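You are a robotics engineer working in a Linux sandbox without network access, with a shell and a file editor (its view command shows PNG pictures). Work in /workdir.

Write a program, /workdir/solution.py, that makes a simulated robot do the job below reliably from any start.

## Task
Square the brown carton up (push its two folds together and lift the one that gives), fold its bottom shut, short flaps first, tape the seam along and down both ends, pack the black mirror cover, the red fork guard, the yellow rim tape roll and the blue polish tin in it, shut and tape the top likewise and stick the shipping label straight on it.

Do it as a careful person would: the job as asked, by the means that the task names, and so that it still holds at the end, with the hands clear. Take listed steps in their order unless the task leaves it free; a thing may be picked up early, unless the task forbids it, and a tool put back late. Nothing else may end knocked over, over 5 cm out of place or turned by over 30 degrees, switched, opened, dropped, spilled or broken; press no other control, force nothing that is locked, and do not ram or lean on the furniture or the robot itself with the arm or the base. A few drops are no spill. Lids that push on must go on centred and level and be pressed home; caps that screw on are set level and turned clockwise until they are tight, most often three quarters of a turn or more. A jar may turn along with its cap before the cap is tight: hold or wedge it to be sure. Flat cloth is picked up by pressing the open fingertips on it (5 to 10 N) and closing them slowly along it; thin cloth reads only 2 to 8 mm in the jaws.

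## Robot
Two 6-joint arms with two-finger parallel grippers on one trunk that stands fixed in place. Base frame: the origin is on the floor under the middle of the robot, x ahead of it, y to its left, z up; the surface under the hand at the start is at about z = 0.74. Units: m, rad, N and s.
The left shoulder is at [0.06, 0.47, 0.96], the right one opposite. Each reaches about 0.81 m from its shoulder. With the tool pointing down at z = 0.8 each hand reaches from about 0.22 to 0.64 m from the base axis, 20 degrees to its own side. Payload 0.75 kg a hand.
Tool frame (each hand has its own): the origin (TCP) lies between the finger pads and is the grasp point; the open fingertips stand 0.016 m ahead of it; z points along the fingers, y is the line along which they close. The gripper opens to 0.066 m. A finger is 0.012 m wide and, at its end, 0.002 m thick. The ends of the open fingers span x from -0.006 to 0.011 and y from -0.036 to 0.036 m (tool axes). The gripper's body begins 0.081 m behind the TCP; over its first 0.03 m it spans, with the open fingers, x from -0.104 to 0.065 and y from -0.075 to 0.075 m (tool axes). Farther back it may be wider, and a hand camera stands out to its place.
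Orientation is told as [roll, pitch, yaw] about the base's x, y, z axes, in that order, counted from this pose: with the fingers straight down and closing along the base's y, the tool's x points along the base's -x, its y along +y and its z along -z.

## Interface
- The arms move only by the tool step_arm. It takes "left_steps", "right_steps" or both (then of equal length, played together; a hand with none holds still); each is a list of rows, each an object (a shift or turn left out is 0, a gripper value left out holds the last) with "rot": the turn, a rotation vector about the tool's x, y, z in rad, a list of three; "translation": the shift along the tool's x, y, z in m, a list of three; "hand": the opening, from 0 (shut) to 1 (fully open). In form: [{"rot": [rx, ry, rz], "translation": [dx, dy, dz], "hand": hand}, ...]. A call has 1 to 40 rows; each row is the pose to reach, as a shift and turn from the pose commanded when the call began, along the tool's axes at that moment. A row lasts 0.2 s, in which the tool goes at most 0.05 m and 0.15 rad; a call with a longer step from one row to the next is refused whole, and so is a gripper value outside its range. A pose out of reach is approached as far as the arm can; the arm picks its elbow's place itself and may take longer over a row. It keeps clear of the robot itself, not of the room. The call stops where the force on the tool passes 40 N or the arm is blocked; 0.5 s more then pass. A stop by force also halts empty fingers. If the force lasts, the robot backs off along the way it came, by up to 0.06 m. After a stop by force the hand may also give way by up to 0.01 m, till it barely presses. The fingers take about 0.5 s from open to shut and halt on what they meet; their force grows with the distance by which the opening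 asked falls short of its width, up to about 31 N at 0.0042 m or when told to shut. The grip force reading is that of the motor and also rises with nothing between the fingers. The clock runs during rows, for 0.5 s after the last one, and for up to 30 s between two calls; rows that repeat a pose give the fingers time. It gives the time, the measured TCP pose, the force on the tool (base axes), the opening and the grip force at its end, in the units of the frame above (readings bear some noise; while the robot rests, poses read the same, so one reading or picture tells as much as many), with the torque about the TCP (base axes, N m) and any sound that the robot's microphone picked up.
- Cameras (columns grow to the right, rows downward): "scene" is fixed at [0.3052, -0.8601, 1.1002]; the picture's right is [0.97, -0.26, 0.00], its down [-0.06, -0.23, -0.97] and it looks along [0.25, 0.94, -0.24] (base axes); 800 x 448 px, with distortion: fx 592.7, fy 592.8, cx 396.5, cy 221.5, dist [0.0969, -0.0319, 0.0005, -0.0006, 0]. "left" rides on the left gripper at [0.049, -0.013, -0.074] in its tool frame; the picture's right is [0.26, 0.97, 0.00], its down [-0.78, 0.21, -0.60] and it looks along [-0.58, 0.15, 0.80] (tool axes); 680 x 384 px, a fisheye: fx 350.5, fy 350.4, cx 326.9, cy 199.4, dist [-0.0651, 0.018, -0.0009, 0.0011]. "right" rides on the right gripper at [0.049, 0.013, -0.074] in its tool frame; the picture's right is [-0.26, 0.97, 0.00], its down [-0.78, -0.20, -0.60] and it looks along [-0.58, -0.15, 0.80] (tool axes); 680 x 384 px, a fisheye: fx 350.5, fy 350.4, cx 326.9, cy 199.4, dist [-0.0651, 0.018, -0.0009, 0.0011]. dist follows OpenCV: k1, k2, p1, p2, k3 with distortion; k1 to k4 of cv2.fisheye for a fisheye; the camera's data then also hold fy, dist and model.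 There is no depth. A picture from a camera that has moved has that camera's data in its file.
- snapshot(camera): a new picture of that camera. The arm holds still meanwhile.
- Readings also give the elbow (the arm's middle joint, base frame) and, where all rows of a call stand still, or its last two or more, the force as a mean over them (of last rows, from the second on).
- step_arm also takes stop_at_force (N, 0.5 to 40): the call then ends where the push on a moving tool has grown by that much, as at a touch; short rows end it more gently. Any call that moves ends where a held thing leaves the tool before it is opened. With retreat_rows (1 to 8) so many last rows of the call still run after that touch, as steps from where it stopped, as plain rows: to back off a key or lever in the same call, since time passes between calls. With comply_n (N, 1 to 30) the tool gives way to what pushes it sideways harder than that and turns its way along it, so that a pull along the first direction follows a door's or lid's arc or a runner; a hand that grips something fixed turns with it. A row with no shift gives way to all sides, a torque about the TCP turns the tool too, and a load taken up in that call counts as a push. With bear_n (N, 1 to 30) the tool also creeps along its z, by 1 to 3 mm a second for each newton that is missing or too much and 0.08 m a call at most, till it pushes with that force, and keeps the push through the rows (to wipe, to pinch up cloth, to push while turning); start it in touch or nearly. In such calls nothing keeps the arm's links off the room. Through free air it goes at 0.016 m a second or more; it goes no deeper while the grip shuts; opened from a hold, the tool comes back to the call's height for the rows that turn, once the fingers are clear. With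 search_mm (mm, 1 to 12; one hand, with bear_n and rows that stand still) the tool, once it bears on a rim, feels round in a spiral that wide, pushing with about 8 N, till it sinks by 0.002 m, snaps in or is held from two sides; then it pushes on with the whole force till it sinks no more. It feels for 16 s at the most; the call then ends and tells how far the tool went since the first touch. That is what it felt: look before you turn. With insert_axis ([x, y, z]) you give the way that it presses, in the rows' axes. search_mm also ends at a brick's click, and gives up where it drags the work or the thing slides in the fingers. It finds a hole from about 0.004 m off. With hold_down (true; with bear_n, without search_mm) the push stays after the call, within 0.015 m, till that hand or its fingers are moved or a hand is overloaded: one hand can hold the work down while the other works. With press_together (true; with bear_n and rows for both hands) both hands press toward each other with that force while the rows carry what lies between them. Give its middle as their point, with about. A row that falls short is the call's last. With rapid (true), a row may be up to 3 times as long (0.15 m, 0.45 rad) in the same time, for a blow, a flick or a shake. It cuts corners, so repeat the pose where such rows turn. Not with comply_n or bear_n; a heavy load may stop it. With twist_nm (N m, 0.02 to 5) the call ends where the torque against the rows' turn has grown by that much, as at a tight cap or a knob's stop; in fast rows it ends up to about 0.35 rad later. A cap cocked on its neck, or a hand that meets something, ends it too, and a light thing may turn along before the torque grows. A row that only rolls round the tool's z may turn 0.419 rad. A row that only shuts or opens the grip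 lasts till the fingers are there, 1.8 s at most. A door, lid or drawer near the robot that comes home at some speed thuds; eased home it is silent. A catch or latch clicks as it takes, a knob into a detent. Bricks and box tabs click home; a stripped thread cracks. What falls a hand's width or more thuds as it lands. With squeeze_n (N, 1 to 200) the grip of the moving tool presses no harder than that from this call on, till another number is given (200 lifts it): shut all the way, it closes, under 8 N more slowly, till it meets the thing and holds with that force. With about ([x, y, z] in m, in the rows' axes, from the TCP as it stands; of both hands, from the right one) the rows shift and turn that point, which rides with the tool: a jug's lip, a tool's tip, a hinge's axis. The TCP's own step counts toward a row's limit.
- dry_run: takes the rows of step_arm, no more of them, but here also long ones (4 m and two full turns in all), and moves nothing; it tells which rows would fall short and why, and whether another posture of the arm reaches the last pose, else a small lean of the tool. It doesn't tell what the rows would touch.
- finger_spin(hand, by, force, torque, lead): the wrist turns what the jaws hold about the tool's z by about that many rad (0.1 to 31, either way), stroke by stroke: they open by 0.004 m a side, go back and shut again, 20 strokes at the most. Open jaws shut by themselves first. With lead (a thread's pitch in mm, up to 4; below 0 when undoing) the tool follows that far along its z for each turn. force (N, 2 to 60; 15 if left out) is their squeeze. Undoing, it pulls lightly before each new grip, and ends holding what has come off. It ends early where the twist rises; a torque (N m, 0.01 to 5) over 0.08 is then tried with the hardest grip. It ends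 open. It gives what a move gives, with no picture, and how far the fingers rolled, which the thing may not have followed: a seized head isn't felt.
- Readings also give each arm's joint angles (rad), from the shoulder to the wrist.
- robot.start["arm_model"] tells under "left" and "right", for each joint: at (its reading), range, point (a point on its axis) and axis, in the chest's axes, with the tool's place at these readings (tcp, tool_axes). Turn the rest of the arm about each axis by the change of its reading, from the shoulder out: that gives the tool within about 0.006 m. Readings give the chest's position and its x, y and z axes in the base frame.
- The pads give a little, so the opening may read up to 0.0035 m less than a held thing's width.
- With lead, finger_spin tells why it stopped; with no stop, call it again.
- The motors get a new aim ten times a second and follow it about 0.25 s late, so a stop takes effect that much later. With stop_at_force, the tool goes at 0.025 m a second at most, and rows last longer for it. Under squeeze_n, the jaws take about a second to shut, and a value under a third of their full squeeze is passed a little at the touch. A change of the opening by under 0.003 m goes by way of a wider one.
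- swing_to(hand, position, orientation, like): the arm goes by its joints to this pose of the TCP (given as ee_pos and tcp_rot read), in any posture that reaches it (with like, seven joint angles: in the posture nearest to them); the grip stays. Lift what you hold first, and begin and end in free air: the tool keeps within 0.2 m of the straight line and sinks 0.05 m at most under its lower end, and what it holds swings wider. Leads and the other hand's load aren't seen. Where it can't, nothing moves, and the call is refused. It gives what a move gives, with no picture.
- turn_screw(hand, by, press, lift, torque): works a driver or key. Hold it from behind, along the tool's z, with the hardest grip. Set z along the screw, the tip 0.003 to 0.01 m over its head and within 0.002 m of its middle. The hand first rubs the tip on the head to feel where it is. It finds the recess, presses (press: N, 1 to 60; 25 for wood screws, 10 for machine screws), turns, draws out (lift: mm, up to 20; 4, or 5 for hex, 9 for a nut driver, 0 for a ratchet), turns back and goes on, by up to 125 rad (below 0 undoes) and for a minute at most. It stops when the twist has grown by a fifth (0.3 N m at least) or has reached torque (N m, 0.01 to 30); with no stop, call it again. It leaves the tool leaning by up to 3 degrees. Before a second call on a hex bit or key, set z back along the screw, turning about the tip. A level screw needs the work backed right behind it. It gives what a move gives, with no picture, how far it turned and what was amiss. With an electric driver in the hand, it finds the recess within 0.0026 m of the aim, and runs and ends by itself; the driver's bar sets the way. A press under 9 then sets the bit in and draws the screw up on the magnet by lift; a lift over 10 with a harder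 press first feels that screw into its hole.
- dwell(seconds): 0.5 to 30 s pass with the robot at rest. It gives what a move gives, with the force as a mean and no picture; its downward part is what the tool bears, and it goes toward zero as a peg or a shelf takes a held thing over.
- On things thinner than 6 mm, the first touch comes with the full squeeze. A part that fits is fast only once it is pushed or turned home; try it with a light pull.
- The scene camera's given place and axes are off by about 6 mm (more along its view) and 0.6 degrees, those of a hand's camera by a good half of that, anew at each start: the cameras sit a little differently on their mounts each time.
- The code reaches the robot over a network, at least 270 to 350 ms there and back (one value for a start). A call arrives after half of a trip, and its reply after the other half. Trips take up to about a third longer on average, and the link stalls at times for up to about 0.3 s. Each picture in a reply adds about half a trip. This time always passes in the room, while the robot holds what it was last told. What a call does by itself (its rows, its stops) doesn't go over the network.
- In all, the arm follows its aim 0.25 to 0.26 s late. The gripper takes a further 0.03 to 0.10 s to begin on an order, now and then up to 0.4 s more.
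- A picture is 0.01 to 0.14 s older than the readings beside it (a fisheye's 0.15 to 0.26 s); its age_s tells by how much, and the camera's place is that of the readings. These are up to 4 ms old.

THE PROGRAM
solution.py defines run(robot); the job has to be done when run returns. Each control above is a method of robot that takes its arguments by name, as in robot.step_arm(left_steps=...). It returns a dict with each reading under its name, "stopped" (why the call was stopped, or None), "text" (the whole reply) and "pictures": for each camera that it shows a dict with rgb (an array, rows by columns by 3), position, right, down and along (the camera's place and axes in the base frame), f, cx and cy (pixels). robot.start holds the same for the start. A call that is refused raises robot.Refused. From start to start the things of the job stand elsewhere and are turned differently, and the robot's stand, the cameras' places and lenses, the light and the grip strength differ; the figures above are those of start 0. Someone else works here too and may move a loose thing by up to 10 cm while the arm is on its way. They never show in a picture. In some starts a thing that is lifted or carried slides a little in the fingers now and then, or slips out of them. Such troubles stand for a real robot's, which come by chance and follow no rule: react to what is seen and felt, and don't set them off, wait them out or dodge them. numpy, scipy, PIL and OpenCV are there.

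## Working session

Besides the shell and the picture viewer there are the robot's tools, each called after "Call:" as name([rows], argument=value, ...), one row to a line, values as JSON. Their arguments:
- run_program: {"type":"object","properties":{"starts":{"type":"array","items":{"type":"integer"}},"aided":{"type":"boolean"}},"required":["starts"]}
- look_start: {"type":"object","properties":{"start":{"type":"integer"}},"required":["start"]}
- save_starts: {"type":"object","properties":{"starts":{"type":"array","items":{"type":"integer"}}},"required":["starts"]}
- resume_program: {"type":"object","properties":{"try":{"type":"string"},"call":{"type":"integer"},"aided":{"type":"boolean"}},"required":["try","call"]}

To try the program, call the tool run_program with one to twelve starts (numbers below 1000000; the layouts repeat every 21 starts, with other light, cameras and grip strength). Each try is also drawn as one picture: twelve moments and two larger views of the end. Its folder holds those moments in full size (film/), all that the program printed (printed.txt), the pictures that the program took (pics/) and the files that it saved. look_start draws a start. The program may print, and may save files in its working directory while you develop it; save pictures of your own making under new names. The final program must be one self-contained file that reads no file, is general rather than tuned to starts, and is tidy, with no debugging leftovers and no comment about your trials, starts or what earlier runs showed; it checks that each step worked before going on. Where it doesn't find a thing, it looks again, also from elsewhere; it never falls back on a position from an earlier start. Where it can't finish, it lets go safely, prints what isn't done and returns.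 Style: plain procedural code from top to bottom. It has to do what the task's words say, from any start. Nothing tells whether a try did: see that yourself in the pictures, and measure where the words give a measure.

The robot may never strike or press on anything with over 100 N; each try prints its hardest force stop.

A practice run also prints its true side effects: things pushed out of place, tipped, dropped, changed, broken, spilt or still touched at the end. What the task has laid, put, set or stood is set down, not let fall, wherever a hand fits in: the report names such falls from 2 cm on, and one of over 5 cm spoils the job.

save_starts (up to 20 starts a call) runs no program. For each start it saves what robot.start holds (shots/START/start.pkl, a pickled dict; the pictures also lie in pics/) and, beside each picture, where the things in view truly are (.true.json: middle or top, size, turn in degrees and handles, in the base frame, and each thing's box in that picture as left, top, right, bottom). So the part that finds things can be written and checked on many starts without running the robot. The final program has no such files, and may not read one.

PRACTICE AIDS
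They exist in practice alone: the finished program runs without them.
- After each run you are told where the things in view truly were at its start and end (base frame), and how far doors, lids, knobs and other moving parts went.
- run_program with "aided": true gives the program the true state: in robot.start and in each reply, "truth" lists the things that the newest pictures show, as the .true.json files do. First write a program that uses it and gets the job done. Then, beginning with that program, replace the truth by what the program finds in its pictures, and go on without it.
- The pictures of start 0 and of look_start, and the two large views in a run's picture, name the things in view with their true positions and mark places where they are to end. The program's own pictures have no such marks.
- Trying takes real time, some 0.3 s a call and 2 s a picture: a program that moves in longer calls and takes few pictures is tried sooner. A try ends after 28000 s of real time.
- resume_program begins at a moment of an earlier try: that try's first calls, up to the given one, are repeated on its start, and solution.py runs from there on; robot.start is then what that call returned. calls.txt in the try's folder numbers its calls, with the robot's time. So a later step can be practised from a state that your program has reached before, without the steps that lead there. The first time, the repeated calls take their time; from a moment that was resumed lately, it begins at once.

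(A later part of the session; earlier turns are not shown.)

```bash
cd /workdir; ls
```

```text
__pycache__
cals.py
col.py
dev.py
ex_lib.py
exp.py
exp_sq.py
exp_tape1.py
exp_tape2.py
kin.py
last.py
lay.py
lg
lib0.py
mk
mm.py
mont.py
ortho.py
pics
runs
sc.py
shots
solution.py
src
start0
t1.py
t10.py
t11.py
t12.py
t13.py
t2.py
t3.py
t4.py
t5.py
t6.py
t7.py
t8.py
t9.py
tmp
vis0.py
```

```bash
cd /workdir; cat src/a_base.py
```

```text
from types import SimpleNamespace

import cv2
import numpy as np
from scipy.optimize import least_squares
from scipy.spatial.transform import Rotation

X, Y, Z = np.eye(3)
SIDE = {"left": 1, "right": -1}
TABLE = 0.74
DOWN = np.diag([-1.0, 1.0, -1.0])        # tool axes with the fingers straight down
JOINT_RANGE = np.array([[-3.0, 3.0], [-1.78, 1.19], [0.33, 3.07], [-3.0, 3.0], [-1.8, 2.16], [-3.0, 3.0]])
FRICTION = np.radians([0.25, 0.48, 0.47, 0.12, 0.11, 0.28])     # how far each joint trails its command
STIFFNESS = np.array([66.0, 220.0, 195.0, 45.0, 80.0, 8.0])     # N m per rad
SAG = np.array([0.0, 6.8, 6.0, 2.0, 2.0, 0.0])                  # N at the tool that each joint's servo does not carry

state = SimpleNamespace()


class Trouble(Exception):
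    """A step that did not work and cannot be mended."""


# ---------------------------------------------------------------- geometry

def vec(*a):
    return np.array(a, float)


def unit(v):
    return np.asarray(v, float) / np.linalg.norm(v)


def turn(axis, degrees):
    return Rotation.from_rotvec(unit(axis) * np.radians(degrees)).as_matrix()


def rotvec(R):
    return Rotation.from_matrix(R).as_rotvec()


def from_rotvec(v):
    return Rotation.from_rotvec(v).as_matrix()


def heading(v):
    return np.degrees(np.arctan2(v[1], v[0]))


def wrap(degrees, period=360):
    return (degrees + period / 2) % period - period / 2


def tool_axes(along, x):
    """Tool axes with the fingers along `along` and the camera's side toward `x`."""
    z = unit(along)
    y = unit(np.cross(z, x))
    return np.column_stack([np.cross(y, z), y, z])


def between(a, b, t):
    return a[0] + (b[0] - a[0]) * t, a[1] @ from_rotvec(rotvec(a[1].T @ b[1]) * t)


def placed(point, R, target):
    """The tool pose with axes R that has `point` (tool frame) at `target`."""
    return target - R @ point, R


def shifted(pose, by):
    return pose[0] + by, pose[1]


# ---------------------------------------------------------------- kinematics

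def spin_z(a):
    return np.array([[np.cos(a), -np.sin(a), 0], [np.sin(a), np.cos(a), 0], [0, 0, 1]])


def spin_y(a):
    return np.array([[np.cos(a), 0, np.sin(a)], [0, 1, 0], [-np.sin(a), 0, np.cos(a)]])


def forward(hand, q):
    s = SIDE[hand]
    R = spin_z(-s * q[0]) @ spin_y(q[1])
    p = vec(0.06, 0.47 * s, 0.96) + R @ vec(0.0595, 0, 0.3)
    R = R @ spin_y(q[2])
    p = p + 0.3 * R[:, 2]
    R = R @ spin_z(-s * q[3]) @ spin_y(q[4]) @ spin_z(-s * q[5])
    return p + 0.1997 * R[:, 2], R


def inverse(hand, pose, near=None):
    """Joint angles for a pose (the arm stretched where it is too far), wrist posture nearest to `near`."""
    p, R = pose
    s = SIDE[hand]
    w = p - 0.1997 * R[:, 2] - vec(0.06, 0.47 * s, 0.96)
    waist, out = np.arctan2(w[1], w[0]), np.hypot(w[0], w[1])
    upper, crank = np.hypot(0.0595, 0.3), np.arctan2(0.0595, 0.3)
    bend = np.arccos(np.clip((w @ w - upper ** 2 - 0.09) / (0.6 * upper), -1, 1))
    shoulder = np.arctan2(out, w[2]) - np.arctan2(0.3 * np.sin(bend), upper + 0.3 * np.cos(bend)) - crank
    M = (spin_z(waist) @ spin_y(shoulder + bend + crank)).T @ R
    q = vec(-s * waist, shoulder, bend + crank, -s * np.arctan2(M[1, 2], M[0, 2]),
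            np.arccos(np.clip(M[2, 2], -1, 1)), -s * np.arctan2(M[2, 1], -M[2, 0]))
    if near is None:
        return q
    options = [q, q * vec(1, 1, 1, 1, -1, 1) + vec(0, 0, 0, np.pi, 0, np.pi)]
    options = [near + wrap(o - near, 2 * np.pi) for o in options]
    return min(options, key=lambda o: np.abs(o - near).sum())


def strain(hand, q, push):
    """How far the command must lead each joint to carry the arm and to exert this force and torque."""
    p, R = forward(hand, q)
    moved = [forward(hand, q + 1e-5 * e) for e in np.eye(6)]
    levers = np.array([[*(a - p), *(B @ R.T)[[2, 0, 1], [1, 2, 0]]] for a, B in moved]) / 1e-5
    return (levers @ push + levers[:, 2] * SAG) / STIFFNESS


def wrench(push=()):
    """A force, or a force and a torque, as six numbers."""
    return np.r_[push, np.zeros(6)][:6]


def joint_room(q):
    """How far the joints are from their ends; below 0 the pose is out of reach."""
    return min((q - JOINT_RANGE[:, 0]).min(), (JOINT_RANGE[:, 1] - q).min())


# ---------------------------------------------------------------- motion

def read_joints(hand):
    reply = state.reply
    pose = np.array(reply[hand + "_ee_pos"]), Rotation.from_euler("xyz", reply[hand + "_tcp_rot"]).as_matrix() @ DOWN
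    return inverse(hand, pose, np.delete(np.array(reply[hand + "_joint angles"]), 2))


def where(hand):
    """The true pose of a hand."""
    return forward(hand, read_joints(hand) + state.arm[hand].offset)


def aim(hand):
    """The true pose that a hand was last sent to."""
    return forward(hand, state.arm[hand].target)


def width(hand):
    return state.reply[hand + "_width"]


def begin(robot):
    state.robot, state.reply, state.white = robot, robot.start, {}
    state.arm = {hand: SimpleNamespace(offset=np.zeros(6), mount=np.zeros(6)) for hand in SIDE}
    for hand in SIDE:
        take_stock(hand)


def take_stock(hand):
    """Take the place where the arm has come to rest as its aim and its command."""
    arm = state.arm[hand]
    arm.command = forward(hand, read_joints(hand))
    arm.target = read_joints(hand) + arm.offset
    arm.strain, arm.way, arm.push = np.zeros((3, 6))


def lead(hand, pose, push, near=None):
    """The command that brings the soft joints to a true pose, pushing with a force there."""
    arm = state.arm[hand]
    q = inverse(hand, pose, near)
    bend = strain(hand, q, push)
    arm.way = np.clip(arm.way + (q + bend - arm.target - arm.strain) / np.radians(0.12), -1, 1)
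    arm.target, arm.strain, arm.push = q, bend, push
    return q + bend - arm.offset + FRICTION * arm.way


def joint_path(hand, poses, flipped):
    """Joint angles along a list of poses, begun with the wrist bent one way or the other."""
    q = inverse(hand, poses[0][:2])
    if flipped:
        q = wrap(q * vec(1, 1, 1, 1, -1, 1) + vec(0, 0, 0, np.pi, 0, np.pi), 2 * np.pi)
    path = [q]
    for a, b in zip(poses, poses[1:]):
        parts = 1 + int(np.linalg.norm(rotvec(a[1].T @ b[1])) / 0.2 + np.linalg.norm(b[0] - a[0]) / 0.06)
        for t in np.linspace(0, 1, parts + 1)[1:]:
            path.append(inverse(hand, between(a, b, t), path[-1]))
    return path


def room(hand, poses):
    """The least room that the joints have along a list of poses, and the posture to begin it in."""
    paths = [joint_path(hand, poses, flipped) for flipped in (False, True)]
    return max(((min(0.3, *map(joint_room, path)), path[0]) for path in paths), key=lambda found: found[0])


def swing(hand, *poses):
    """Go by the joints through free air to the first pose, in a posture that suits the others; this sets the command afresh."""
    q = lead(hand, poses[0][:2], wrench(*poses[0][2:]), room(hand, poses)[1])
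    state.arm[hand].command = p, R = forward(hand, q)
    state.reply = state.robot.swing_to(hand=hand, position=p.tolist(), like=np.insert(q, 2, 0.0).tolist(),
                                       orientation=Rotation.from_matrix(R @ DOWN).as_euler("xyz").tolist())


def play(commands, grip, options):
    """Send commanded poses as rows. Returns False where the robot stopped short of them."""
    for first in range(0, len(next(iter(commands.values()))), 40):
        steps = {}
        for hand, poses in commands.items():
            p0, R0 = state.arm[hand].command
            opening = {"hand": grip[hand]} if hand in grip else {}
            steps[hand + "_steps"] = [dict(rot=rotvec(R0.T @ R).tolist(), translation=(R0.T @ (p - p0)).tolist(), **opening)
                                      for p, R in poses[first:first + 40]]
            state.arm[hand].command = poses[first:first + 40][-1]
        state.reply = state.robot.step_arm(**steps, **options)
        if state.reply["stopped"] or "out of reach" in state.reply["text"]:
            for hand in commands:
                take_stock(hand)
            return False
    return True


def go(ways, grip=None, pace=0.03, rest=0, **options):
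    """Lead the hands side by side through lists of true poses, at `pace` metres a row.

    A pose may have a third member, the force with which the tool is to push there."""
    ways = {hand: [(*aim(hand), state.arm[hand].push)] + [(*pose[:2], wrench(*pose[2:])) for pose in way] for hand, way in ways.items()}
    commands = {hand: [] for hand in ways}
    for k in range(1, len(next(iter(ways.values())))):
        legs = {hand: way[k - 1:k + 1] for hand, way in ways.items()}
        rows = max(max((np.linalg.norm(b[0] - a[0]) + 0.002 * np.linalg.norm((b[2] - a[2])[:3])) / pace,
                       np.linalg.norm(rotvec(a[1].T @ b[1])) / min(0.11, 6 * pace)) for a, b in legs.values())
        for t in np.linspace(0, 1, max(1, int(np.ceil(rows - 1e-6))) + 1)[1:]:
            steps = {hand: (commands[hand][-1] if commands[hand] else state.arm[hand].command,
                            forward(hand, lead(hand, between(a, b, t), a[2] + (b[2] - a[2]) * t, state.arm[hand].target)))
                     for hand, (a, b) in legs.items()}
            parts = 1 + int(max(max(np.linalg.norm(b[0] - a[0]) / 0.048, np.linalg.norm(rotvec(a[1].T @ b[1])) / 0.145)
                                for a, b in steps.values()))
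            for hand, (a, b) in steps.items():
                commands[hand] += [between(a, b, (i + 1) / parts) for i in range(parts)]
    return play({hand: poses + poses[-1:] * rest for hand, poses in commands.items()}, grip or {}, options)


def move(hand, *poses, grip=None, **options):
    return go({hand: list(poses)}, None if grip is None else {hand: grip}, **options)


def set_grip(hand, opening, **options):
    return play({hand: [state.arm[hand].command]}, {hand: opening}, options)
```

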